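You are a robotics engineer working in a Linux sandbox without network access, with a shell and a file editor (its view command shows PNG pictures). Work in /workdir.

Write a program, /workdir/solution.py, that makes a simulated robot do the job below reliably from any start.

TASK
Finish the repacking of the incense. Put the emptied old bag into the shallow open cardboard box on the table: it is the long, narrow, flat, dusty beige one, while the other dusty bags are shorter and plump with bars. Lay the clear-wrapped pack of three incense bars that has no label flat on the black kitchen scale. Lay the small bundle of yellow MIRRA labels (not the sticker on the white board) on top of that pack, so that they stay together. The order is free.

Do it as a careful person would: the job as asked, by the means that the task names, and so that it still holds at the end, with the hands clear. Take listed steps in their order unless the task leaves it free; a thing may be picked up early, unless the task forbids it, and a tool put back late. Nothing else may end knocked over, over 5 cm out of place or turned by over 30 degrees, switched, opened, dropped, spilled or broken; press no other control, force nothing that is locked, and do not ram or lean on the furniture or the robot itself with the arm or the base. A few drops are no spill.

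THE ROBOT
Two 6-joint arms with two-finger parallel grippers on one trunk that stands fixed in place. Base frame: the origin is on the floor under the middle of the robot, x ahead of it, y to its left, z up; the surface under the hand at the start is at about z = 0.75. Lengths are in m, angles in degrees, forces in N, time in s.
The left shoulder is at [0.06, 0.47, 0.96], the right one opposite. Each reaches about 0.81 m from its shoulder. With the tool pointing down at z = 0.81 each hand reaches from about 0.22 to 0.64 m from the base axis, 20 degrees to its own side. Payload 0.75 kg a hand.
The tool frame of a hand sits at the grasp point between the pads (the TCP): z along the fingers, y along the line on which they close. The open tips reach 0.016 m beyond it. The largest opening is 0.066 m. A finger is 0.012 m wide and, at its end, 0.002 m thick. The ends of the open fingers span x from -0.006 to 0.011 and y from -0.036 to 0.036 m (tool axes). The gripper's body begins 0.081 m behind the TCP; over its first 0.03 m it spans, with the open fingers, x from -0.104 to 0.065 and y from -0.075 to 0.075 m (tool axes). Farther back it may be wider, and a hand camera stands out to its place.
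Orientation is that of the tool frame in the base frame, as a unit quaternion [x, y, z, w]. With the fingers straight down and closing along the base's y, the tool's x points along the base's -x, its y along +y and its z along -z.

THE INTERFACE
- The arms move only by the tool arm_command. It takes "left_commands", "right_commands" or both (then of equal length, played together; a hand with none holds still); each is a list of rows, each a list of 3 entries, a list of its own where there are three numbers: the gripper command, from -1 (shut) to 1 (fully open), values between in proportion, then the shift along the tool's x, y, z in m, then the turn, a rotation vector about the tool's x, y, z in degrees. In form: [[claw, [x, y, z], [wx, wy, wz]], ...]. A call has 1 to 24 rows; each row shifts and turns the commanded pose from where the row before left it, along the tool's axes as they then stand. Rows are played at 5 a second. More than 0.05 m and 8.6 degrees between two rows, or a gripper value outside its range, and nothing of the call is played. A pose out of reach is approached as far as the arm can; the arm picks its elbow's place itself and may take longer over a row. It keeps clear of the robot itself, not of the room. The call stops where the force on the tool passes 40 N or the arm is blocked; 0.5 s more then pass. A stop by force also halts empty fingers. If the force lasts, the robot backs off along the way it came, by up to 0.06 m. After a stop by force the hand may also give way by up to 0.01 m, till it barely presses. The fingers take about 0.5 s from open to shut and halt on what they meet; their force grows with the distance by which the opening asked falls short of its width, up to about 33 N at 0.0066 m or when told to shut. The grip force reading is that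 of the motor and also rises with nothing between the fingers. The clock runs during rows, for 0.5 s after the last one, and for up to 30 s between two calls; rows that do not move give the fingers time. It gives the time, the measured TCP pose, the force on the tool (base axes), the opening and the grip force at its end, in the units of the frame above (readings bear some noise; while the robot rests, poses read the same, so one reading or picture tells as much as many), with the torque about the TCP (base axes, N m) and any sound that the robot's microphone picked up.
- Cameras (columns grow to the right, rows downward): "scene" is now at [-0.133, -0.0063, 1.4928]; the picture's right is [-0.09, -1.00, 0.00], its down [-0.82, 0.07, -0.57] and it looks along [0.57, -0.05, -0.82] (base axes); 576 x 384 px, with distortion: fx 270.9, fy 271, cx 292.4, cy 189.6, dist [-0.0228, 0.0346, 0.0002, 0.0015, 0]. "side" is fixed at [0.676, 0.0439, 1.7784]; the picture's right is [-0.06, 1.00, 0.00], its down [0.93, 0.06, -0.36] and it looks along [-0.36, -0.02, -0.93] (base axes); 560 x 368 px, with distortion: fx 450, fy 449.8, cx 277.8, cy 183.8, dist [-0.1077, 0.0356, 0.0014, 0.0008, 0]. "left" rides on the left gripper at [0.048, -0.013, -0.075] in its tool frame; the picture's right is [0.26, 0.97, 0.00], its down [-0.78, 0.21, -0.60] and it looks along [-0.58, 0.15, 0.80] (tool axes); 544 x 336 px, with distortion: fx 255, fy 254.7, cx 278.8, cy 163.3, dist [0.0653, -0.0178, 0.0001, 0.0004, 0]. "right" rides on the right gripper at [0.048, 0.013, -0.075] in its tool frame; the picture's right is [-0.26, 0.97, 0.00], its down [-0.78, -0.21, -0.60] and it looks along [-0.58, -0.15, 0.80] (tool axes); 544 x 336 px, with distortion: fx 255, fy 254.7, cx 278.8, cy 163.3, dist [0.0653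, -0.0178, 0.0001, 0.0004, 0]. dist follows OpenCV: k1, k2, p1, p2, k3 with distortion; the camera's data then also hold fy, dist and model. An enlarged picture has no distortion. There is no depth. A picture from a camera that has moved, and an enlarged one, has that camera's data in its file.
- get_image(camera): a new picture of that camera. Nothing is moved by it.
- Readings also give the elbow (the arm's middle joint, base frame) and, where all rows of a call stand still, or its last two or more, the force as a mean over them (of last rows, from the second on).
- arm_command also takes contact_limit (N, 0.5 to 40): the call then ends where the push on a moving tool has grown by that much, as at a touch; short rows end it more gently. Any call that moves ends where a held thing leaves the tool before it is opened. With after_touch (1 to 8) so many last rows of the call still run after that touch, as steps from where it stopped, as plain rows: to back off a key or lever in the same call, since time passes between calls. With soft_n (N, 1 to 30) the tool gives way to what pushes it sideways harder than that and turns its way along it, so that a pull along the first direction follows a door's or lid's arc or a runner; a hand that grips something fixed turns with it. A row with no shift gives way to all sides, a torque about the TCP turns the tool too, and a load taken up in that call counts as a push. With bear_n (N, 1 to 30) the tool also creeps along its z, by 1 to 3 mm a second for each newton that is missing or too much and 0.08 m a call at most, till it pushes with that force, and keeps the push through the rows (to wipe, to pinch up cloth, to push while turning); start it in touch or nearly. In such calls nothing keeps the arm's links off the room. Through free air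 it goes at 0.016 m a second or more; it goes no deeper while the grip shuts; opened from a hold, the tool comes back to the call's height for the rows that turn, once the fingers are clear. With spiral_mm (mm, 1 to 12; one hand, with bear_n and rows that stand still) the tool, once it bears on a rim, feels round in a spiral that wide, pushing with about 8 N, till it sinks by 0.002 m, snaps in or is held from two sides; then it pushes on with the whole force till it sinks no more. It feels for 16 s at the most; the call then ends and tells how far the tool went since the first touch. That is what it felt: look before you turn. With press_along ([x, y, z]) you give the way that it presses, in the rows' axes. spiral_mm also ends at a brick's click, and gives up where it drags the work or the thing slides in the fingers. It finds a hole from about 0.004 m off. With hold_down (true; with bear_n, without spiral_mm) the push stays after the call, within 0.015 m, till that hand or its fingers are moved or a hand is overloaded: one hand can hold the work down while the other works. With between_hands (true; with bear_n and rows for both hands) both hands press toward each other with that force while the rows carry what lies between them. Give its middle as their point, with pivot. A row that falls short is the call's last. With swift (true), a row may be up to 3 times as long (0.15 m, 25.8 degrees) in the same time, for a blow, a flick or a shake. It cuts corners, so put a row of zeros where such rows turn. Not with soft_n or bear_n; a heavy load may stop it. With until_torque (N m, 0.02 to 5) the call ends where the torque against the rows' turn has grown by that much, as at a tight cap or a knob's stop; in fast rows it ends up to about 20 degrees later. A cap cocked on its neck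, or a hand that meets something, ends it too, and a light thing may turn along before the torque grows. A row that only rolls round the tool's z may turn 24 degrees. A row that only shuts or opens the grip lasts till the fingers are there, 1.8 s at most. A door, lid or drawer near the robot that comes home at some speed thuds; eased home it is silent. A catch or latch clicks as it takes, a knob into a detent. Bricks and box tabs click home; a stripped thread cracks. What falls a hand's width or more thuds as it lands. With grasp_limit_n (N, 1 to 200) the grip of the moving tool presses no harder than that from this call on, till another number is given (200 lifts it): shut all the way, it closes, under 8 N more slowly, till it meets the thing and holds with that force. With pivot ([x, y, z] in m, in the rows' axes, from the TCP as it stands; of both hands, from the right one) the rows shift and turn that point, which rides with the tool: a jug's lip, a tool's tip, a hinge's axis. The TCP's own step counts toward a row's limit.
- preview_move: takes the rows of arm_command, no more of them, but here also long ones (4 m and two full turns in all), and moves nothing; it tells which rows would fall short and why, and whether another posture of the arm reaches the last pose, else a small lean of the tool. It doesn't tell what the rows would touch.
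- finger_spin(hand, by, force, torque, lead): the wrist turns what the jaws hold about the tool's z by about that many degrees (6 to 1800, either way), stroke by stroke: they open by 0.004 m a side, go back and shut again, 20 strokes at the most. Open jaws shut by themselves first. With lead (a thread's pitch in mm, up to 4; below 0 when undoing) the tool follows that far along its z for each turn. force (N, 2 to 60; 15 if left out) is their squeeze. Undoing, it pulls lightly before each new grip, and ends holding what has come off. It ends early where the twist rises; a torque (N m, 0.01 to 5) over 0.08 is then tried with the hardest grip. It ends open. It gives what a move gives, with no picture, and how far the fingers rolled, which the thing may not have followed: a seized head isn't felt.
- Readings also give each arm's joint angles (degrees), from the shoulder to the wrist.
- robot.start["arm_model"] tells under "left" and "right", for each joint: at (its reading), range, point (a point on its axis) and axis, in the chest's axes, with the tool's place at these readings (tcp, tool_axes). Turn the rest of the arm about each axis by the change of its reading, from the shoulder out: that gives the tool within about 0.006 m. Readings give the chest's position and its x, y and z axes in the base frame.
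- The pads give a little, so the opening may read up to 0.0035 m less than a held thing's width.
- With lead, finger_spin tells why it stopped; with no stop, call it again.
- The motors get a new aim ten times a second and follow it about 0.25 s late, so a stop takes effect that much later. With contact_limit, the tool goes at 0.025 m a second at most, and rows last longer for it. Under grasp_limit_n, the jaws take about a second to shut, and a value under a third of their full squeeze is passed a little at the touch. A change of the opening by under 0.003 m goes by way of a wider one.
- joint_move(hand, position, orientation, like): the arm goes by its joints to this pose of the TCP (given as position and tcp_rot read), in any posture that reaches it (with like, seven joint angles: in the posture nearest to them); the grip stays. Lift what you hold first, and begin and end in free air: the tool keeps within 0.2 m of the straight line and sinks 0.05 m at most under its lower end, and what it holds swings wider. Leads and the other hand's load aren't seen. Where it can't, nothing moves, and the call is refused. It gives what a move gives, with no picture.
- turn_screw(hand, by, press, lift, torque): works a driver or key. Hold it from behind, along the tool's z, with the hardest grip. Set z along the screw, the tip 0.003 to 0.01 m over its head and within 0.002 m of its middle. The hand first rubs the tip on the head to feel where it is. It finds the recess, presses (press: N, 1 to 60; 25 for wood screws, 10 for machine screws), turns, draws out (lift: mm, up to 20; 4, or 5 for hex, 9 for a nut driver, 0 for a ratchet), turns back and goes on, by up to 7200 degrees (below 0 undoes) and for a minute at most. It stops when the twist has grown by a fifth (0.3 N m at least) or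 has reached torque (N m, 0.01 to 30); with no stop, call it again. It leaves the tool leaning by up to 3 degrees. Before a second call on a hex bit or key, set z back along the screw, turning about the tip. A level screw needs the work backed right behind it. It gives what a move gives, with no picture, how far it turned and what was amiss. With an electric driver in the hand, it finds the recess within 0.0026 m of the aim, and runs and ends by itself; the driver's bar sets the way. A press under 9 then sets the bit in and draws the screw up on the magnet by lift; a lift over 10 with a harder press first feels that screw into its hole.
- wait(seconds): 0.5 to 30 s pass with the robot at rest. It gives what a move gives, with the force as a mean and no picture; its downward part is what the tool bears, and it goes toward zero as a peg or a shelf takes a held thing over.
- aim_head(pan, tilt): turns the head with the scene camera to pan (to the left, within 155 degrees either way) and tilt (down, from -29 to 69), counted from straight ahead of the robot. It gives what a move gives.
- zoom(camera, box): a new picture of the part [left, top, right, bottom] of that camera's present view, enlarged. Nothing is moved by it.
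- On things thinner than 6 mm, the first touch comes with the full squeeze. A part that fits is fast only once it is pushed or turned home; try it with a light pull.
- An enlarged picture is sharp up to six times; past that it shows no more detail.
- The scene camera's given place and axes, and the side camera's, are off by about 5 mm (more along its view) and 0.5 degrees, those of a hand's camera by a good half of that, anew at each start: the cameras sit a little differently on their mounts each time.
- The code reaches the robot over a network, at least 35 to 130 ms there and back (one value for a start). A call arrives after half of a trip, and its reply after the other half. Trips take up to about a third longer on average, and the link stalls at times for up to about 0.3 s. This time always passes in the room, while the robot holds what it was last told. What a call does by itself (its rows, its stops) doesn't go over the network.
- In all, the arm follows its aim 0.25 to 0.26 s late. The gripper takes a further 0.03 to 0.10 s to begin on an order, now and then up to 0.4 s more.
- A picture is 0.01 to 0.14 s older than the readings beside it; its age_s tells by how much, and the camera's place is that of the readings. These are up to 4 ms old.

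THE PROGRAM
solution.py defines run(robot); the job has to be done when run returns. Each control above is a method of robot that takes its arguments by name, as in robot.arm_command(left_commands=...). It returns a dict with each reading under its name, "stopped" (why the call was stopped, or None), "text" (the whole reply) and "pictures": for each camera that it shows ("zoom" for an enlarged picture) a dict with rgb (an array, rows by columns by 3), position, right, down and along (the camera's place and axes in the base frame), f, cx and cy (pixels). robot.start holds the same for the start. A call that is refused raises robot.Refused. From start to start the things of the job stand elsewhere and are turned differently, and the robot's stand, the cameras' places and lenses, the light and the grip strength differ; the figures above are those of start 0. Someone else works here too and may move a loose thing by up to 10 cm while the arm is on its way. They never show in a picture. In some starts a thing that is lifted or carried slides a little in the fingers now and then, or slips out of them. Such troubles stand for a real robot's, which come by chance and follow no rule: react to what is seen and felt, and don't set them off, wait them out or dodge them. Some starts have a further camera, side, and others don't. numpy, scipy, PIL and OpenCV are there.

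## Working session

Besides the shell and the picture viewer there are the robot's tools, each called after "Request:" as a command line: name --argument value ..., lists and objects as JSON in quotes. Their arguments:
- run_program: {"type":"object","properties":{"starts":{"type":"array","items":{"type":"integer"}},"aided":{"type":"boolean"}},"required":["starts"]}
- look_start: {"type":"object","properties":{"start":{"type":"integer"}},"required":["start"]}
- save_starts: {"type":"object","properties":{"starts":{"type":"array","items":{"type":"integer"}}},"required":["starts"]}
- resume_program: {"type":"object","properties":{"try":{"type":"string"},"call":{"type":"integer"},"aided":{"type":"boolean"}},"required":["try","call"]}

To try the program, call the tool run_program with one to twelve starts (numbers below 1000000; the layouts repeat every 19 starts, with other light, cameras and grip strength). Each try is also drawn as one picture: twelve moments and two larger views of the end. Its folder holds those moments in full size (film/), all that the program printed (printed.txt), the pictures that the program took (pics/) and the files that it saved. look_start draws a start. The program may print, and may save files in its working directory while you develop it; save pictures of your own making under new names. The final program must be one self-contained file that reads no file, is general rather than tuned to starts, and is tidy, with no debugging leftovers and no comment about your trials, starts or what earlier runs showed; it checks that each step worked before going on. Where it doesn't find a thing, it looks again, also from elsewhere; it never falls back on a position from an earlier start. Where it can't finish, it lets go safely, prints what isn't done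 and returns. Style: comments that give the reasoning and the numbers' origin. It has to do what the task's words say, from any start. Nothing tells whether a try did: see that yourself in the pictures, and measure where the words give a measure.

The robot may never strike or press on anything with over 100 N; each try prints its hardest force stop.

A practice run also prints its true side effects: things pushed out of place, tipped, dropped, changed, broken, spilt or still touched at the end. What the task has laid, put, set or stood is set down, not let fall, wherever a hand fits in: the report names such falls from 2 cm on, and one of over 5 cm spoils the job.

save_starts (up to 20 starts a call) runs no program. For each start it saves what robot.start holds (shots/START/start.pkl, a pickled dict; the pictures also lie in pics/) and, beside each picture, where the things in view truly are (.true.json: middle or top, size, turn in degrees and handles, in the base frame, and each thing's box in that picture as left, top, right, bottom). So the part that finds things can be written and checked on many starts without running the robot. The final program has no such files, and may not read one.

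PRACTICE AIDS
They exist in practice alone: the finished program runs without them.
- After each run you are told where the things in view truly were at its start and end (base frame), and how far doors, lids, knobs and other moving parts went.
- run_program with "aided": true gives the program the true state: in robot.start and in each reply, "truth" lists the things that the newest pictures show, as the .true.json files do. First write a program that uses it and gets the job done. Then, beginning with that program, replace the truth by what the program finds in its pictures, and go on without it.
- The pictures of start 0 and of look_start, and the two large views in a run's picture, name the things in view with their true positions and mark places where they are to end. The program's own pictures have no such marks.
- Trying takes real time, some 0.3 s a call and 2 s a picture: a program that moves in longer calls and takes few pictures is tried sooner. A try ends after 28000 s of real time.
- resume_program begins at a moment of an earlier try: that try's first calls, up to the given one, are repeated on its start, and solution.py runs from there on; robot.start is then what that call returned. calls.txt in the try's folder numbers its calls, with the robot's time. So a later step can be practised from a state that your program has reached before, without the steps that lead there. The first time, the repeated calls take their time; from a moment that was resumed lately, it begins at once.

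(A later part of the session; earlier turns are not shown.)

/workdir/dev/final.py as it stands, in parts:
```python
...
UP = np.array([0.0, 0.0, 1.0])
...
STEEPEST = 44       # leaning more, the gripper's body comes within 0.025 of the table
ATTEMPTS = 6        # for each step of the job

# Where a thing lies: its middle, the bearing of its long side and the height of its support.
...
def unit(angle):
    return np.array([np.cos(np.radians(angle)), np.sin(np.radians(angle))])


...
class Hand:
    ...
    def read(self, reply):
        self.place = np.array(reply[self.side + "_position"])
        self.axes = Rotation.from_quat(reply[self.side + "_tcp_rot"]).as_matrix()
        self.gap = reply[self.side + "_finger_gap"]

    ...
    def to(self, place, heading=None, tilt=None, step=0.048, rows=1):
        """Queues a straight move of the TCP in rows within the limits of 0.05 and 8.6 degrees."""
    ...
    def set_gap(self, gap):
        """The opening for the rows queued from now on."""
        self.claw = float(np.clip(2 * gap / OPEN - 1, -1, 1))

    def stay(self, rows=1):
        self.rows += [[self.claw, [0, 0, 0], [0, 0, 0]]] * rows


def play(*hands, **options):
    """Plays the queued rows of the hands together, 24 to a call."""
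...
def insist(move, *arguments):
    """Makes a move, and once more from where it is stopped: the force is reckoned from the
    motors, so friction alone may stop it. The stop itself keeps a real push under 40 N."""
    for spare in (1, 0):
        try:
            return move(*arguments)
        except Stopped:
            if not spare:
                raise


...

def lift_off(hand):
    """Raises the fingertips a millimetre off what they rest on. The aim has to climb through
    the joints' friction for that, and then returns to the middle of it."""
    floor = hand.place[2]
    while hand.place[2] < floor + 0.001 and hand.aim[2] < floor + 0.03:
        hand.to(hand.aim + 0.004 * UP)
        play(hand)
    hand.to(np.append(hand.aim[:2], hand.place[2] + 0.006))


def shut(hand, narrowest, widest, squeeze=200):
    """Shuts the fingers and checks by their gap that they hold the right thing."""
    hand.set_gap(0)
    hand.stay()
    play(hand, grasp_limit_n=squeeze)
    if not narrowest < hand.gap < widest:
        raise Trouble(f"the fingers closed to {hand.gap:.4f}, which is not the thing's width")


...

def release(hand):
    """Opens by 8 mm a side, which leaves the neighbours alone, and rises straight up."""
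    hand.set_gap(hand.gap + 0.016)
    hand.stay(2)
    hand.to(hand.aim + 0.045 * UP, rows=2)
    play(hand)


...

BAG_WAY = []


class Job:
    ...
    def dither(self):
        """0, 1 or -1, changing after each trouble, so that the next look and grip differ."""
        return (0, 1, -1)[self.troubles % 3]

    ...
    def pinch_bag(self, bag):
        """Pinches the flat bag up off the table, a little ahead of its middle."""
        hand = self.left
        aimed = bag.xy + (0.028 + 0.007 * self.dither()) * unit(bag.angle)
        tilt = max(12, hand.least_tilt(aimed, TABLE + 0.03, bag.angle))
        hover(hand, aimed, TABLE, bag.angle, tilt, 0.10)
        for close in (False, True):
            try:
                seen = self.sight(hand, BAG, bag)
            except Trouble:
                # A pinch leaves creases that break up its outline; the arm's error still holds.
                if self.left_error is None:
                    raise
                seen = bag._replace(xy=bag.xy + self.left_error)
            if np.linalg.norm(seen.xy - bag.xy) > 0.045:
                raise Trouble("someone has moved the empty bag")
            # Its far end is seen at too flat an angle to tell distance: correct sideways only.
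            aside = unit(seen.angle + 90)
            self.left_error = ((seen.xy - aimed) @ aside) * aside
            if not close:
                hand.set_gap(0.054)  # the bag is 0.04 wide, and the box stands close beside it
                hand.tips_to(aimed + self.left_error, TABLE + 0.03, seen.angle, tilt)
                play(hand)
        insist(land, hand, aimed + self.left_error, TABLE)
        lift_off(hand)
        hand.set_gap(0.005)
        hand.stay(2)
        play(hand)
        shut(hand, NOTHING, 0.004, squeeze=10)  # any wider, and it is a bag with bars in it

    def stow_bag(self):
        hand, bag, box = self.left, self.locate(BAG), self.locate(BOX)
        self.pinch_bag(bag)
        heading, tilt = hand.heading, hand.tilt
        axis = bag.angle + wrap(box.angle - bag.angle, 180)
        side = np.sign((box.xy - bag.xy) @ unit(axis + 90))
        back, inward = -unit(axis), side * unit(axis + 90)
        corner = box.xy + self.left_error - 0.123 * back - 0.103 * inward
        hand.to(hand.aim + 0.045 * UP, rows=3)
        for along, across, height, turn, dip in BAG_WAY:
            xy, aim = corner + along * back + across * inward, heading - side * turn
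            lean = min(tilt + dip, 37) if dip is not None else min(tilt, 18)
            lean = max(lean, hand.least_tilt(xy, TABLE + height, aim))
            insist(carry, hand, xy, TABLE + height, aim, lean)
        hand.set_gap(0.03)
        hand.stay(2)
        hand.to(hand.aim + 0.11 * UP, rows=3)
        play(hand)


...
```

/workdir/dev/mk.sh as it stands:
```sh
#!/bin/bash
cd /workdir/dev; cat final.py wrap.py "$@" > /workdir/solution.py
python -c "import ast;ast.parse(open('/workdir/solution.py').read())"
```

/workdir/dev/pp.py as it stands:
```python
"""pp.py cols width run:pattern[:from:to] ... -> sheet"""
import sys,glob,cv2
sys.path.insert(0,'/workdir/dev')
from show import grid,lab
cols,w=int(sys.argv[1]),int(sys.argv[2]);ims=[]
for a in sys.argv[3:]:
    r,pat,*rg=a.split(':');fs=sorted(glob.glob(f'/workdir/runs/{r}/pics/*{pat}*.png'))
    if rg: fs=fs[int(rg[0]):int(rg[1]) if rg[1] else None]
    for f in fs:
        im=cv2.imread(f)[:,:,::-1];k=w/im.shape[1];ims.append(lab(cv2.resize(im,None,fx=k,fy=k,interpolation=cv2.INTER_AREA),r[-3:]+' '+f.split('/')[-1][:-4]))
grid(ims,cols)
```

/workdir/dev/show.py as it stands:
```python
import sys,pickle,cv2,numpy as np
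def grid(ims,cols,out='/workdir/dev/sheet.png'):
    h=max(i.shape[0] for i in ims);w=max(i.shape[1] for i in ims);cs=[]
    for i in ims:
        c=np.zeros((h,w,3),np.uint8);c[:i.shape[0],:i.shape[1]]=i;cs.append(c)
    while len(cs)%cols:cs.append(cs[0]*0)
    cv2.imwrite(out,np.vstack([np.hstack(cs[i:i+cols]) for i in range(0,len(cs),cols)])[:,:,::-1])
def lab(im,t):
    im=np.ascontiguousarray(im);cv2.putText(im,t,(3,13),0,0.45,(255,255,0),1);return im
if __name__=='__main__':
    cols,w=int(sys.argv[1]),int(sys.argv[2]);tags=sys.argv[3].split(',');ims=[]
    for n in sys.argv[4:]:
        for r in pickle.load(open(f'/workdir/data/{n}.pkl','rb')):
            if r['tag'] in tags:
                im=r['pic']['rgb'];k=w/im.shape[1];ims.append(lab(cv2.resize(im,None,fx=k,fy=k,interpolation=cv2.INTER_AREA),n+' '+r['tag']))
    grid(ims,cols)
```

Request:
run_program --starts '[110,111,129,130,148,149]'

```text
start 110: the program ran to its end; ended at 57 s after 44 calls; force stops 0; side effects: none; picture: runs/040_start110/film.png
truly, at the start (base frame, m): empty dusty bag middle [0.554, 0.117, 0.756]; order box top [0.456, 0.272, 0.756], turned -92.0 degrees; unlabelled incense pack middle [0.454, -0.057, 0.756], turned -38.0 degrees; kitchen scale pan top [0.518, -0.25, 0.768], turned -90.0 degrees; bundle of mirra labels middle [0.638, -0.105, 0.755], turned -2.0 degrees; open order box middle [0.456, 0.272, 0.787], turned -92.0 degrees; kitchen scale tare button middle [0.414, -0.305, 0.769], slid to -0.0 (shut 0.0, open 0.002); label slip middle [0.529, 0.115, 0.751], its own corners [[0.505, 0.124, 0.751], [0.506, 0.103, 0.751], [0.554, 0.107, 0.751], [0.552, 0.128, 0.751]], 100% lying open; kitchen scale middle [0.5, -0.25, 0.759], turned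 -90.0 degrees; packing tape roll middle [0.437, -0.421, 0.774], turned -90.0 degrees; sealed bundle of cellophane bags middle [0.454, 0.471, 0.752], its own corners [[0.344, 0.568, 0.753], [0.311, 0.506, 0.753], [0.564, 0.375, 0.752], [0.597, 0.437, 0.753]], 100% lying open; new cellophane bag middle [0.449, 0.477, 0.755]; crumpled empty bag middle [0.509, 0.532, 0.757]; pino incense bar middle [0.74, 0.105, 0.756], turned -82.0 degrees
truly, at the end (base frame, m): empty dusty bag middle [0.536, 0.114, 0.761]; order box top [0.452, 0.281, 0.756], turned -89.0 degrees; unlabelled incense pack middle [0.454, -0.057, 0.756], turned -38.0 degrees; kitchen scale pan top [0.518, -0.25, 0.768], turned -90.0 degrees; bundle of mirra labels middle [0.638, -0.105, 0.755], turned -2.0 degrees; label slip middle [0.494, 0.111, 0.762], its own corners [[0.471, 0.109, 0.751], [0.473, 0.099, 0.769], [0.517, 0.112, 0.759], [0.518, 0.112, 0.759]], 60% lying open; open order box middle [0.452, 0.281, 0.787], turned -89.0 degrees; pino incense bar middle [0.707, 0.109, 0.756], turned -84.0 degrees; pino incense bar middle [0.711, 0.094, 0.756], turned -85.0 degrees; dusty pino bag middle [0.721, 0.102, 0.757]; pino label slip middle [0.751, 0.105, 0.762], its own corners [[0.724, 0.116, 0.762], [0.731, 0.083, 0.762], [0.778, 0.094, 0.762], [0.77, 0.127, 0.762]], 100% lying open; packing tape roll middle [0.437, -0.421, 0.774], turned -90.0 degrees; kitchen scale tare button middle [0.414, -0.305, 0.769], slid to -0.0 (shut 0.0, open 0.002); kitchen scale middle [0.5, -0.25, 0.759], turned -90.0 degrees; sealed bundle of cellophane bags middle [0.454, 0.471, 0.752], its own corners [[0.344, 0.568, 0.753], [0.311, 0.506, 0.753], [0.564, 0.375, 0.752], [0.597, 0.437, 0.753]], 100% lying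 open; new cellophane bag middle [0.449, 0.477, 0.755]
truly, parts that move: kitchen scale tare button slides from 0 (shut) to 2 (open) mm: -0 at the start, -0 to -0 on the way, -0 at the end

start 111: the program ran to its end; ended at 56 s after 41 calls; force stops 0; side effects: none; picture: runs/040_start111/film.png
truly, at the start (base frame, m): empty dusty bag middle [0.554, 0.067, 0.756]; order box top [0.468, 0.226, 0.756], turned -89.0 degrees; unlabelled incense pack middle [0.438, -0.093, 0.756], turned -106.0 degrees; kitchen scale pan top [0.518, -0.3, 0.768], turned -90.0 degrees; bundle of mirra labels middle [0.63, -0.118, 0.755], turned -166.0 degrees; open order box middle [0.468, 0.226, 0.787], turned -89.0 degrees; label slip middle [0.529, 0.065, 0.751], its own corners [[0.505, 0.074, 0.751], [0.506, 0.053, 0.751], [0.554, 0.057, 0.751], [0.552, 0.078, 0.751]], 100% lying open; kitchen scale tare button middle [0.414, -0.355, 0.769], slid to -0.0 (shut 0.0, open 0.002); kitchen scale middle [0.5, -0.3, 0.759], turned -90.0 degrees; sealed bundle of cellophane bags middle [0.454, 0.421, 0.752], its own corners [[0.344, 0.518, 0.753], [0.311, 0.456, 0.753], [0.564, 0.325, 0.752], [0.597, 0.387, 0.753]], 100% lying open; new cellophane bag middle [0.449, 0.427, 0.755]
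truly, at the end (base frame, m): empty dusty bag middle [0.538, 0.07, 0.759]; order box top [0.466, 0.231, 0.756], turned -88.0 degrees; unlabelled incense pack middle [0.438, -0.093, 0.756], turned -106.0 degrees; kitchen scale pan top [0.518, -0.3, 0.768], turned -90.0 degrees; bundle of mirra labels middle [0.63, -0.118, 0.755], turned -166.0 degrees; label slip middle [0.488, 0.064, 0.765], its own corners [[0.465, 0.066, 0.758], [0.466, 0.058, 0.758], [0.512, 0.066, 0.763], [0.511, 0.067, 0.763]], 49% lying open; tape strip middle [0.3, -0.021, 0.75], turned -84.0 degrees; open order box middle [0.466, 0.23, 0.787], turned -88.0 degrees; pino incense bar middle [0.712, 0.058, 0.756], turned -84.0 degrees; pino incense bar middle [0.716, 0.043, 0.756], turned -85.0 degrees; dusty pino bag middle [0.726, 0.051, 0.757]; pino label slip middle [0.758, 0.056, 0.762], its own corners [[0.733, 0.071, 0.763], [0.735, 0.037, 0.762], [0.783, 0.041, 0.762], [0.781, 0.075, 0.762]], 100% lying open; packing tape roll middle [0.437, -0.471, 0.774], turned -90.0 degrees; kitchen scale tare button middle [0.414, -0.355, 0.769], slid to -0.0 (shut 0.0, open 0.002); kitchen scale middle [0.5, -0.3, 0.759], turned -90.0 degrees; sealed bundle of cellophane bags middle [0.454, 0.421, 0.752], its own corners [[0.344, 0.518, 0.753], [0.311, 0.456, 0.753], [0.564, 0.325, 0.752], [0.597, 0.387, 0.753]], 100% lying open
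truly, parts that move: kitchen scale tare button slides from 0 (shut) to 2 (open) mm: -0 at the start, -0 to -0 on the way, -0 at the end

start 129: the program ran to its end; ended at 55 s after 44 calls; force stops 0; side effects: label slip was pushed out of place; picture: runs/040_start129/film.png
truly, at the start (base frame, m): empty dusty bag middle [0.554, 0.117, 0.756]; order box top [0.456, 0.272, 0.756], turned -92.0 degrees; unlabelled incense pack middle [0.454, -0.057, 0.756], turned -38.0 degrees; kitchen scale pan top [0.518, -0.25, 0.768], turned -90.0 degrees; bundle of mirra labels middle [0.638, -0.105, 0.755], turned -2.0 degrees; open order box middle [0.456, 0.272, 0.787], turned -92.0 degrees; tape strip middle [0.3, 0.136, 0.75], turned -96.0 degrees; label slip middle [0.529, 0.115, 0.751], its own corners [[0.505, 0.124, 0.751], [0.506, 0.103, 0.751], [0.554, 0.107, 0.751], [0.552, 0.128, 0.751]], 100% lying open; sealed bundle of cellophane bags middle [0.454, 0.471, 0.752], its own corners [[0.344, 0.568, 0.753], [0.311, 0.506, 0.753], [0.564, 0.375, 0.752], [0.597, 0.437, 0.753]], 100% lying open; kitchen scale tare button middle [0.414, -0.305, 0.769], slid to -0.0 (shut 0.0, open 0.002); new cellophane bag middle [0.449, 0.477, 0.755]; kitchen scale middle [0.5, -0.25, 0.759], turned -90.0 degrees; pino incense bar middle [0.74, 0.105, 0.756], turned -82.0 degrees; crumpled empty bag middle [0.509, 0.532, 0.757]
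truly, at the end (base frame, m): empty dusty bag middle [0.537, 0.116, 0.76]; order box top [0.451, 0.281, 0.756], turned -89.0 degrees; unlabelled incense pack middle [0.454, -0.057, 0.756], turned -38.0 degrees; kitchen scale pan top [0.518, -0.25, 0.768], turned -90.0 degrees; bundle of mirra labels middle [0.638, -0.105, 0.755], turned -2.0 degrees; label slip middle [0.488, 0.107, 0.765], its own corners [[0.463, 0.106, 0.773], [0.466, 0.1, 0.753], [0.513, 0.11, 0.758], [0.502, 0.113, 0.765]], 48% lying open; open order box middle [0.451, 0.28, 0.787], turned -89.0 degrees; pino incense bar middle [0.709, 0.108, 0.756], turned -85.0 degrees; pino incense bar middle [0.712, 0.093, 0.756], turned -85.0 degrees; dusty pino bag middle [0.722, 0.101, 0.757]; pino label slip middle [0.759, 0.101, 0.762], its own corners [[0.735, 0.118, 0.762], [0.735, 0.084, 0.762], [0.783, 0.084, 0.762], [0.782, 0.118, 0.762]], 100% lying open; packing tape roll middle [0.437, -0.421, 0.774], turned -90.0 degrees; kitchen scale tare button middle [0.414, -0.305, 0.769], slid to -0.0 (shut 0.0, open 0.002); kitchen scale middle [0.5, -0.25, 0.759], turned -90.0 degrees; sealed bundle of cellophane bags middle [0.454, 0.471, 0.752], its own corners [[0.344, 0.568, 0.753], [0.311, 0.506, 0.753], [0.564, 0.375, 0.752], [0.597, 0.437, 0.753]], 100% lying open; new cellophane bag middle [0.449, 0.477, 0.755]
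truly, parts that move: kitchen scale tare button slides from 0 (shut) to 2 (open) mm: -0 at the start, -0 to -0 on the way, -0 at the end

start 130: the program ran to its end; ended at 51 s after 41 calls; force stops 0; side effects: none; picture: runs/040_start130/film.png
truly, at the start (base frame, m): empty dusty bag middle [0.554, 0.067, 0.756]; order box top [0.468, 0.226, 0.756], turned -89.0 degrees; unlabelled incense pack middle [0.438, -0.093, 0.756], turned -106.0 degrees; kitchen scale pan top [0.518, -0.3, 0.768], turned -90.0 degrees; bundle of mirra labels middle [0.63, -0.118, 0.755], turned -166.0 degrees; tape strip middle [0.3, 0.086, 0.75], turned -96.0 degrees; kitchen scale tare button middle [0.414, -0.355, 0.769], slid to -0.0 (shut 0.0, open 0.002); open order box middle [0.468, 0.226, 0.787], turned -89.0 degrees; kitchen scale middle [0.5, -0.3, 0.759], turned -90.0 degrees; label slip middle [0.529, 0.065, 0.751], its own corners [[0.505, 0.074, 0.751], [0.506, 0.053, 0.751], [0.554, 0.057, 0.751], [0.552, 0.078, 0.751]], 100% lying open; packing tape roll middle [0.437, -0.471, 0.774], turned -90.0 degrees; sealed bundle of cellophane bags middle [0.454, 0.421, 0.752], its own corners [[0.344, 0.518, 0.753], [0.311, 0.456, 0.753], [0.564, 0.325, 0.752], [0.597, 0.387, 0.753]], 100% lying open; new cellophane bag middle [0.449, 0.427, 0.755]
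truly, at the end (base frame, m): empty dusty bag middle [0.53, 0.067, 0.762]; order box top [0.464, 0.232, 0.757], turned -87.0 degrees; unlabelled incense pack middle [0.438, -0.093, 0.756], turned -106.0 degrees; kitchen scale pan top [0.518, -0.3, 0.768], turned -90.0 degrees; bundle of mirra labels middle [0.63, -0.118, 0.755], turned -166.0 degrees; label slip middle [0.498, 0.067, 0.765], its own corners [[0.475, 0.067, 0.756], [0.476, 0.059, 0.764], [0.522, 0.066, 0.763], [0.522, 0.068, 0.762]], 54% lying open; open order box middle [0.464, 0.232, 0.788], turned -87.0 degrees; tape strip middle [0.3, -0.021, 0.75], turned -84.0 degrees; pino incense bar middle [0.704, 0.059, 0.756], turned -85.0 degrees; pino incense bar middle [0.707, 0.044, 0.756], turned -85.0 degrees; dusty pino bag middle [0.717, 0.052, 0.757]; pino label slip middle [0.755, 0.056, 0.762], its own corners [[0.729, 0.068, 0.762], [0.735, 0.035, 0.762], [0.782, 0.043, 0.762], [0.776, 0.077, 0.763]], 100% lying open; packing tape roll middle [0.437, -0.471, 0.774], turned -90.0 degrees; kitchen scale tare button middle [0.414, -0.355, 0.769], slid to -0.0 (shut 0.0, open 0.002); sealed bundle of cellophane bags middle [0.454, 0.421, 0.752], its own corners [[0.344, 0.518, 0.753], [0.311, 0.456, 0.753], [0.564, 0.325, 0.752], [0.597, 0.387, 0.753]], 100% lying open; kitchen scale middle [0.5, -0.3, 0.759], turned -90.0 degrees
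truly, parts that move: kitchen scale tare button slides from 0 (shut) to 2 (open) mm: -0 at the start, -0 to -0 on the way, -0 at the end

start 148: the program ran to its end; ended at 57 s after 44 calls; force stops 0; side effects: none; picture: runs/040_start148/film.png
truly, at the start (base frame, m): empty dusty bag middle [0.554, 0.116, 0.756]; order box top [0.456, 0.272, 0.756], turned -92.0 degrees; unlabelled incense pack middle [0.454, -0.057, 0.756], turned -38.0 degrees; kitchen scale pan top [0.518, -0.25, 0.768], turned -90.0 degrees; bundle of mirra labels middle [0.638, -0.105, 0.755], turned -2.0 degrees; open order box middle [0.456, 0.272, 0.787], turned -92.0 degrees; kitchen scale tare button middle [0.414, -0.305, 0.769], slid to -0.0 (shut 0.0, open 0.002); label slip middle [0.529, 0.115, 0.751], its own corners [[0.505, 0.124, 0.751], [0.506, 0.103, 0.751], [0.554, 0.107, 0.751], [0.552, 0.127, 0.751]], 100% lying open; kitchen scale middle [0.5, -0.25, 0.759], turned -90.0 degrees; packing tape roll middle [0.437, -0.421, 0.774], turned -90.0 degrees
truly, at the end (base frame, m): empty dusty bag middle [0.542, 0.113, 0.761]; order box top [0.45, 0.284, 0.757], turned -88.0 degrees; unlabelled incense pack middle [0.454, -0.057, 0.756], turned -38.0 degrees; kitchen scale pan top [0.518, -0.25, 0.768], turned -90.0 degrees; bundle of mirra labels middle [0.638, -0.105, 0.755], turned -2.0 degrees; label slip middle [0.508, 0.105, 0.766], its own corners [[0.484, 0.106, 0.759], [0.487, 0.094, 0.761], [0.532, 0.107, 0.766], [0.531, 0.11, 0.762]], 41% lying open; open order box middle [0.45, 0.283, 0.788], turned -88.0 degrees; pino incense bar middle [0.709, 0.109, 0.756], turned -86.0 degrees; pino incense bar middle [0.712, 0.094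, 0.756], turned -86.0 degrees; dusty pino bag middle [0.723, 0.102, 0.757]; pino label slip middle [0.757, 0.103, 0.762], its own corners [[0.731, 0.116, 0.762], [0.736, 0.083, 0.762], [0.783, 0.089, 0.762], [0.779, 0.123, 0.762]], 100% lying open; packing tape roll middle [0.437, -0.421, 0.774], turned -90.0 degrees; kitchen scale tare button middle [0.414, -0.305, 0.769], slid to -0.0 (shut 0.0, open 0.002); kitchen scale middle [0.5, -0.25, 0.759], turned -90.0 degrees; sealed bundle of cellophane bags middle [0.454, 0.472, 0.752], its own corners [[0.344, 0.568, 0.753], [0.311, 0.506, 0.753], [0.564, 0.375, 0.752], [0.597, 0.437, 0.753]], 100% lying open; new cellophane bag middle [0.448, 0.479, 0.755]
truly, parts that move: kitchen scale tare button slides from 0 (shut) to 2 (open) mm: -0 at the start, -0 to -0 on the way, -0 at the end

start 149: the program ran to its end; ended at 57 s after 41 calls; force stops 0; side effects: none; picture: runs/040_start149/film.png
truly, at the start (base frame, m): empty dusty bag middle [0.554, 0.067, 0.756]; order box top [0.468, 0.226, 0.756], turned -89.0 degrees; unlabelled incense pack middle [0.438, -0.093, 0.756], turned -106.0 degrees; kitchen scale pan top [0.518, -0.3, 0.768], turned -90.0 degrees; bundle of mirra labels middle [0.63, -0.118, 0.755], turned -166.0 degrees; tape strip middle [0.3, 0.086, 0.75], turned -96.0 degrees; open order box middle [0.468, 0.226, 0.787], turned -89.0 degrees; kitchen scale tare button middle [0.414, -0.355, 0.769], slid to -0.0 (shut 0.0, open 0.002); kitchen scale middle [0.5, -0.3, 0.759], turned -90.0 degrees; label slip middle [0.529, 0.065, 0.751], its own corners [[0.505, 0.074, 0.751], [0.506, 0.053, 0.751], [0.554, 0.057, 0.751], [0.552, 0.078, 0.751]], 100% lying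 open; packing tape roll middle [0.437, -0.471, 0.774], turned -90.0 degrees; sealed bundle of cellophane bags middle [0.454, 0.421, 0.752], its own corners [[0.344, 0.518, 0.753], [0.311, 0.456, 0.753], [0.564, 0.325, 0.752], [0.597, 0.387, 0.753]], 100% lying open; new cellophane bag middle [0.449, 0.427, 0.755]
truly, at the end (base frame, m): empty dusty bag middle [0.531, 0.063, 0.761]; order box top [0.465, 0.231, 0.756], turned -87.0 degrees; unlabelled incense pack middle [0.438, -0.093, 0.756], turned -106.0 degrees; kitchen scale pan top [0.518, -0.3, 0.768], turned -90.0 degrees; bundle of mirra labels middle [0.63, -0.118, 0.755], turned -166.0 degrees; label slip middle [0.502, 0.064, 0.765], its own corners [[0.478, 0.063, 0.754], [0.478, 0.061, 0.775], [0.526, 0.066, 0.776], [0.526, 0.069, 0.755]], 24% lying open; open order box middle [0.465, 0.23, 0.787], turned -87.0 degrees; tape strip middle [0.3, -0.021, 0.75], turned -84.0 degrees; pino incense bar middle [0.701, 0.057, 0.756], turned -83.0 degrees; pino incense bar middle [0.705, 0.042, 0.756], turned -84.0 degrees; dusty pino bag middle [0.715, 0.05, 0.757]; pino label slip middle [0.748, 0.053, 0.762], its own corners [[0.72, 0.063, 0.762], [0.729, 0.031, 0.762], [0.775, 0.043, 0.762], [0.766, 0.076, 0.762]], 100% lying open; packing tape roll middle [0.437, -0.471, 0.774], turned -90.0 degrees; kitchen scale tare button middle [0.414, -0.355, 0.769], slid to -0.0 (shut 0.0, open 0.002); kitchen scale middle [0.5, -0.3, 0.759], turned -90.0 degrees; sealed bundle of cellophane bags middle [0.454, 0.421, 0.752], its own corners [[0.344, 0.518, 0.753], [0.311, 0.456, 0.753], [0.564, 0.325, 0.752], [0.597, 0.387, 0.753]], 100% lying open
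truly, parts that move: kitchen scale tare button slides from 0 (shut) to 2 (open) mm: -0 at the start, -0 to -0 on the way, -0 at the end
```

```bash
cd /workdir; grep -h RES runs/040_*/log.txt | cut -c1-200
```

```text
RES 110 i=0 h=0.003 sq=4 tilt=23 at=0.4 gap=0.0017 rose=34 gap=0.0017
RES 110 i=1 h=0.0 sq=10 tilt=23 at=0.2 gap=0.0016 rose=33 gap=0.0016
RES 110 i=2 h=0.003 sq=10 tilt=23 at=2.0 gap=0.0016 rose=39 gap=0.0016
RES 111 i=0 h=0.003 sq=4 tilt=32 at=2.0 gap=0.0019 rose=31 gap=0.0019
RES 111 i=1 h=0.0 sq=10 tilt=32 at=-0.1 gap=0.002 rose=34 gap=0.002
RES 111 i=2 h=0.003 sq=10 tilt=32 at=0.8 gap=0.0017 rose=38 gap=0.0017
RES 129 i=0 h=0.0 sq=10 tilt=22 at=0.1 gap=0.0016 rose=30 gap=0.0016
RES 129 i=1 h=0.003 sq=10 tilt=22 at=0.8 gap=0.002 rose=35 gap=0.002
RES 129 i=2 h=0.003 sq=4 tilt=22 at=1.7 gap=0.0018 rose=39 gap=0.0018
RES 130 i=0 h=0.0 sq=10 tilt=31 at=0.6 gap=0.0016 rose=28 gap=0.0016
RES 130 i=1 h=0.003 sq=10 tilt=31 at=0.5 gap=0.0019 rose=33 gap=0.0019
RES 130 i=2 h=0.003 sq=4 tilt=31 at=0.4 gap=0.002 rose=38 gap=0.002
RES 148 i=0 h=0.003 sq=10 tilt=22 at=0.3 gap=0.0016 rose=34 gap=0.0016
RES 148 i=1 h=0.003 sq=4 tilt=22 at=1.2 gap=0.002 rose=36 gap=0.002
RES 148 i=2 h=0.0 sq=10 tilt=22 at=-0.1 gap=0.0017 rose=37 gap=0.0017
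RES 149 i=0 h=0.003 sq=10 tilt=34 at=1.0 gap=0.0018 rose=31 gap=0.0018
RES 149 i=1 h=0.003 sq=4 tilt=34 at=0.0 gap=0.0015 rose=39 gap=0.0015
RES 149 i=2 h=0.0 sq=10 tilt=34 at=0.3 gap=0.0017 rose=37 gap=0.0017
```

```bash
cd /workdir/dev; ls ../runs/039_start149/pics ../runs/039_start110/pics | head -60 | tr '\n' ' '; python pp.py 4 480 039_start149:left:1:3 039_start110:left:1:3 039_start130:left:1:3 038_start107:left:1:3; cd ../runs; for d in 03[3-9]_start* 040_start*; do a=$(grep -m1 "see empty bag" $d/log.txt | cut -c21-60); b=$(grep -m2 "sight empty bag" $d/log.txt | cut -c19-44 | tr '\n' '|'); echo $d $a "|" $b; done
```

```text
../runs/039_start110/pics: 000_left.json 000_left.png 000_right.json 000_right.png 000_scene.json 000_scene.png 000_side.json 000_side.png 002_scene.json 002_scene.png 004_zoom.json 004_zoom.png 005_zoom.json 005_zoom.png 006_zoom.json 006_zoom.png 009_left.json 009_left.png 011_left.json 011_left.png 040_zoom.json 040_zoom.png 041_zoom.json 041_zoom.png 042_zoom.json 042_zoom.png 044_left.json 044_left.png 047_left.json 047_left.png 067_zoom.json 067_zoom.png 068_zoom.json 068_zoom.png 069_zoom.json 069_zoom.png 072_scene.json 072_scene.png 073_zoom.json 073_zoom.png  ../runs/039_start149/pics: 000_left.json 000_left.png 000_right.json 000_right.png 000_scene.json 000_scene.png 000_side.json 000_side.png 002_scene.json 002_scene.png 004_zoom.json 004_zoom.png 005_zoom.json 005_zoom.png 006_zoom.json 006_zoom.png 009_left.json 033_start107 [0.5472 0.2201] 6 0.750 0.40 | [0.5602 0.2139] 8 0.750 0| [0.5602 0.2139] 7 0.750 0|
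033_start110 [0.5572 0.1066] 6 0.750 0.34 | [0.5391 0.1202] 9 0.750 0| [0.5411 0.1205] 9 0.750 0|
033_start111 [0.5403 0.0565] 6 0.750 0.34 | [0.5741 0.0612] 6 0.750 0| [0.5722 0.0608] 6 0.750 0|
033_start123 [0.4975 0.0621] 6 0.750 0.38 | [0.5055 0.0761] 1 0.750 0| [0.5055 0.0741] 2 0.750 0|
033_start126 [0.5602 0.2115] 6 0.750 0.32 | [0.556 0.2129] 8 0.750 0| [0.558 0.2131] 7 0.750 0|
033_start128 [0.5044 0.0729] 6 0.750 0.33 | [0.5006 0.0706] 6 0.750 0| [0.5026 0.0708] 6 0.750 0|
033_start129 [0.5605 0.1129] 6 0.750 0.24 | [0.5421 0.1144] 9 0.750 0| [0.5461 0.115 ] 9 0.750 0|
033_start130 [0.5508 0.0717] 6 0.750 0.31 | [0.5762 0.0632] 8 0.750 0| [0.5759 0.0651] 8 0.750 0|
034_start110 |
035_start110 |
036_start110 |
037_start130 |
038_start107 [0.5472 0.2201] 6 0.750 0.40 | [0.5662 0.2147] 7 0.750 0| [0.5645 0.2125] 7 0.750 0|
038_start110 [0.5572 0.1066] 6 0.750 0.35 | [0.5391 0.1202] 8 0.750 0| [0.5411 0.1205] 9 0.750 0|
038_start111 [0.5403 0.0565] 6 0.750 0.34 | [0.5741 0.0612] 6 0.750 0| [0.5722 0.0608] 6 0.750 0|
038_start123 [0.4975 0.0621] 6 0.750 0.38 | [0.5075 0.0761] 1 0.750 0| [0.5055 0.0741] 2 0.750 0|
038_start125 [0.4969 0.068 ] 6 0.750 0.40 | [0.4977 0.0762] 7 0.750 0| [0.498 0.0743] 7 0.750 0|
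038_start126 [0.5602 0.2115] 6 0.750 0.32 | [0.56 0.2134] 7 0.750 0| [0.558 0.2131] 6 0.750 0|
038_start128 [0.5044 0.0729] 6 0.750 0.32 | [0.5007 0.0706] 7 0.750 0| [0.5026 0.0708] 6 0.750 0|
038_start130 [0.5508 0.0717] 6 0.750 0.31 | [0.5762 0.0632] 8 0.750 0| [0.576 0.0651] 7 0.750 0|
039_start110 [0.5572 0.1066] 6 0.750 0.34 | [0.5391 0.1202] 8 0.750 0| [0.5411 0.1205] 9 0.750 0|
039_start111 [0.5403 0.0565] 6 0.750 0.34 | [0.5741 0.0612] 6 0.750 0| [0.5722 0.0608] 6 0.750 0|
039_start129 [0.5605 0.1129] 6 0.750 0.25 | [0.5421 0.1144] 9 0.750 0| [0.5481 0.1152] 9 0.750 0|
039_start130 [0.553 0.0699] 5 0.750 0.31 | [0.5758 0.0647] 7 0.750 0| [0.5758 0.0647] 8 0.750 0|
039_start148 [0.555 0.1083] 6 0.750 0.30 | [0.5375 0.118 ] 9 0.750 0| [0.5392 0.1203] 8 0.750 0|
039_start149 [0.5516 0.0637] 6 0.750 0.34 | [0.5824 0.06 ] 7 0.750 0| [0.5842 0.0623] 7 0.750 0|
040_start110 [0.5572 0.1066] 6 0.750 0.34 | [0.5391 0.1202] 9 0.750 0| [0.5411 0.1205] 9 0.750 0|
040_start111 [0.5403 0.0565] 6 0.750 0.34 | [0.5743 0.0592] 7 0.750 0| [0.5741 0.0612] 6 0.750 0|
040_start129 [0.5605 0.1129] 6 0.750 0.24 | [0.5421 0.1144] 9 0.750 0| [0.5478 0.1172] 8 0.750 0|
040_start130 [0.5508 0.0717] 6 0.750 0.31 | [0.5762 0.0632] 8 0.750 0| [0.576 0.0651] 7 0.750 0|
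040_start148 [0.555 0.1083] 6 0.750 0.30 | [0.5375 0.118 ] 9 0.750 0| [0.5411 0.1205] 8 0.750 0|
040_start149 [0.5516 0.0637] 6 0.750 0.34 | [0.5828 0.058 ] 7 0.750 0| [0.5862 0.0625] 7 0.750 0|
```

View /workdir/dev/sheet.png

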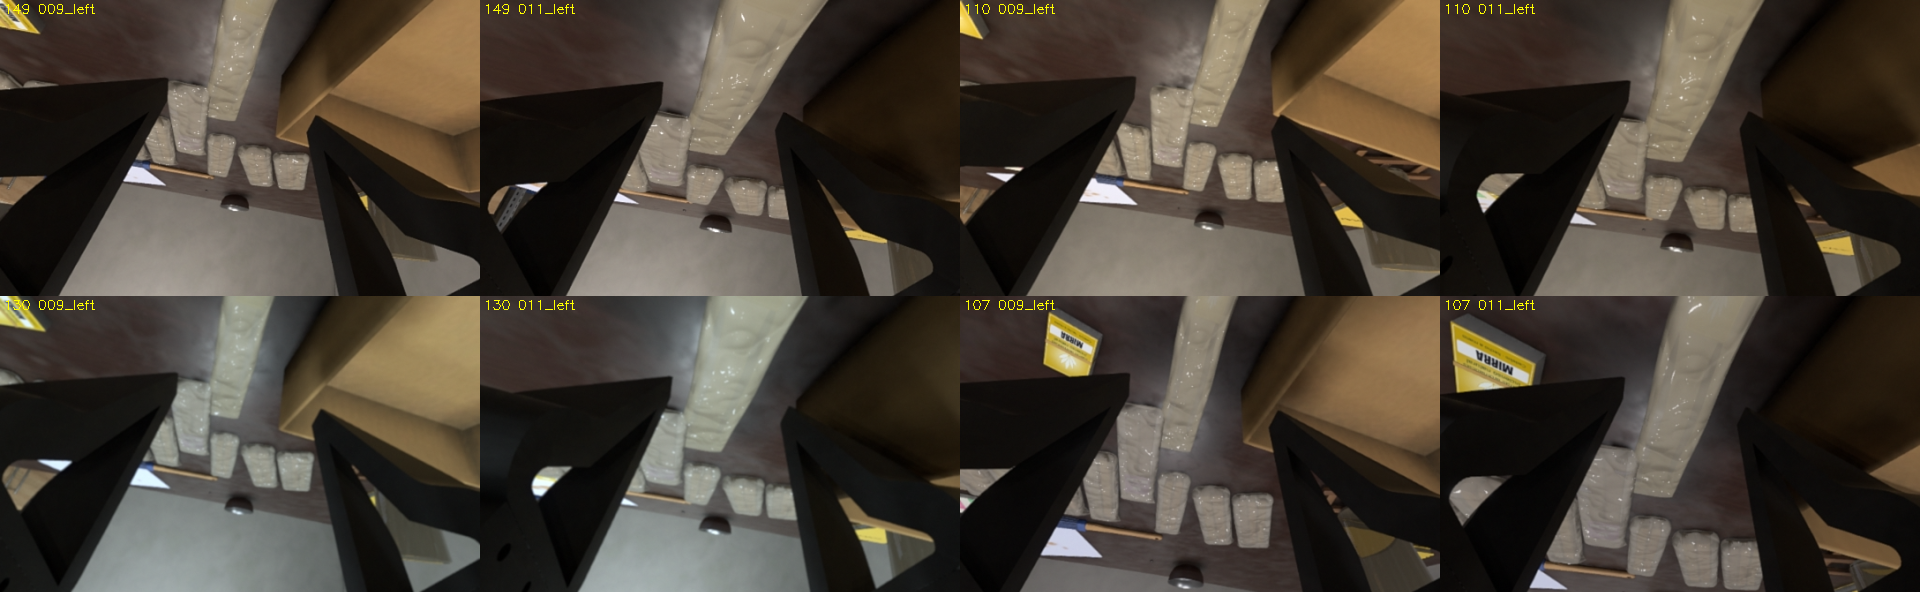

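```bash
cd /workdir/dev; cp final.py final_v3.py; python - <<'EOF'
s=open('final.py').read()
def rep(a,b):
    global s
    assert s.count(a)==1,(a,s.count(a))
    s=s.replace(a,b)
rep('''    """Makes a move, and once more from where it is stopped: the force is reckoned from the
    motors, so friction alone may stop it. The stop itself keeps a real push under 40 N."""
    for spare in (1, 0):''','''    """Makes a move, and takes it up again slowly from where it is stopped: the force is reckoned
    from the motors, so friction alone may stop it. The stop keeps a real push to about 40 N."""
    for spare in (3, 2, 1, 0):''')
a=s.index('def lift_off'); b=s.index('def shut(')
s=s[:a]+'''def lift_off(hand):
    """Takes the fingertips 2 mm off what they rest on, so that they do not scrape as they shut.
    Going up, the arm sticks and then jumps; so it comes back to that height from above."""
    height = hand.place[2] + 0.002
    hand.to(np.append(hand.aim[:2], height + 0.036), rows=2)
    hand.stay()
    hand.to(np.append(hand.aim[:2], height - 0.004), rows=4)
    play(hand)
    while hand.place[2] > height + 0.001 and hand.aim[2] > height - 0.012:
        hand.to(hand.aim - (hand.place[2] - height) * UP)
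        play(hand)
    hand.to(np.append(hand.aim[:2], hand.place[2] + 0.005))


'''+s[b:]
rep('''def release(hand):
    """Opens by 8 mm a side, which leaves the neighbours alone, and rises straight up."""
    hand.set_gap(hand.gap + 0.016)
''','''def release(hand):
    """Opens by 8 mm a side, which leaves the neighbours alone, and rises straight up. Pinched
    film needs its whole width to spring back and come off the fingers."""
    hand.set_gap(hand.gap + 0.016 if hand.gap > 0.005 else BAG_GAP)
''')
rep('''ATTEMPTS = 6        # for each step of the job
''','''BAG_GAP = 0.054     # the bag is 0.04 wide, and the box stands close beside it
ATTEMPTS = 6        # for each step of the job
''')
rep('''hand.set_gap(0.054)  # the bag is 0.04 wide, and the box stands close beside it''','''hand.set_gap(BAG_GAP)''')
rep('''aimed = bag.xy + (0.028 + 0.007 * self.dither()) * unit(bag.angle)''','''aimed = bag.xy + (0.043 + 0.007 * self.dither()) * unit(bag.angle)''')
rep('''            # Its far end is seen at too flat an angle to tell distance: correct sideways only.
            aside = unit(seen.angle + 90)
            self.left_error = ((seen.xy - aimed) @ aside) * aside
''','''            # Its far end is seen at a flat angle, which about doubles the lengthwise error.
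            ahead, aside = unit(seen.angle), unit(seen.angle + 90)
            self.left_error = (((seen.xy - aimed) @ aside) * aside
                               + 0.5 * ((seen.xy - bag.xy) @ ahead) * ahead)
''')
rep('''        hand.to(hand.aim + 0.045 * UP, rows=3)
        for along''','''        hand.to(hand.aim + 0.048 * UP, step=0.012)
        for along''')
rep('''BAG_WAY = []
''','''BAG_WAY = [(-0.02, -0.05, 0.09, 0, 0),
           (-0.038, -0.03, 0.155, 15, 0),
           (-0.032, 0.04, 0.155, 35, 0),
           (0.055, 0.065, 0.155, 40, 18),
           (0.10, 0.095, 0.13, 30, 18),
           (0.15, 0.125, 0.09, 10, 12),
           (0.19, 0.155, 0.03, -20, None)]
''')
open('final.py','w').write(s)
EOF
cat > var.py <<'EOF'

Job.pack_is_on_scale = Job.labels_are_on_pack = lambda self: True
ATTEMPTS = 1
EOF
./mk.sh var.py
```

```text
(no output)
```

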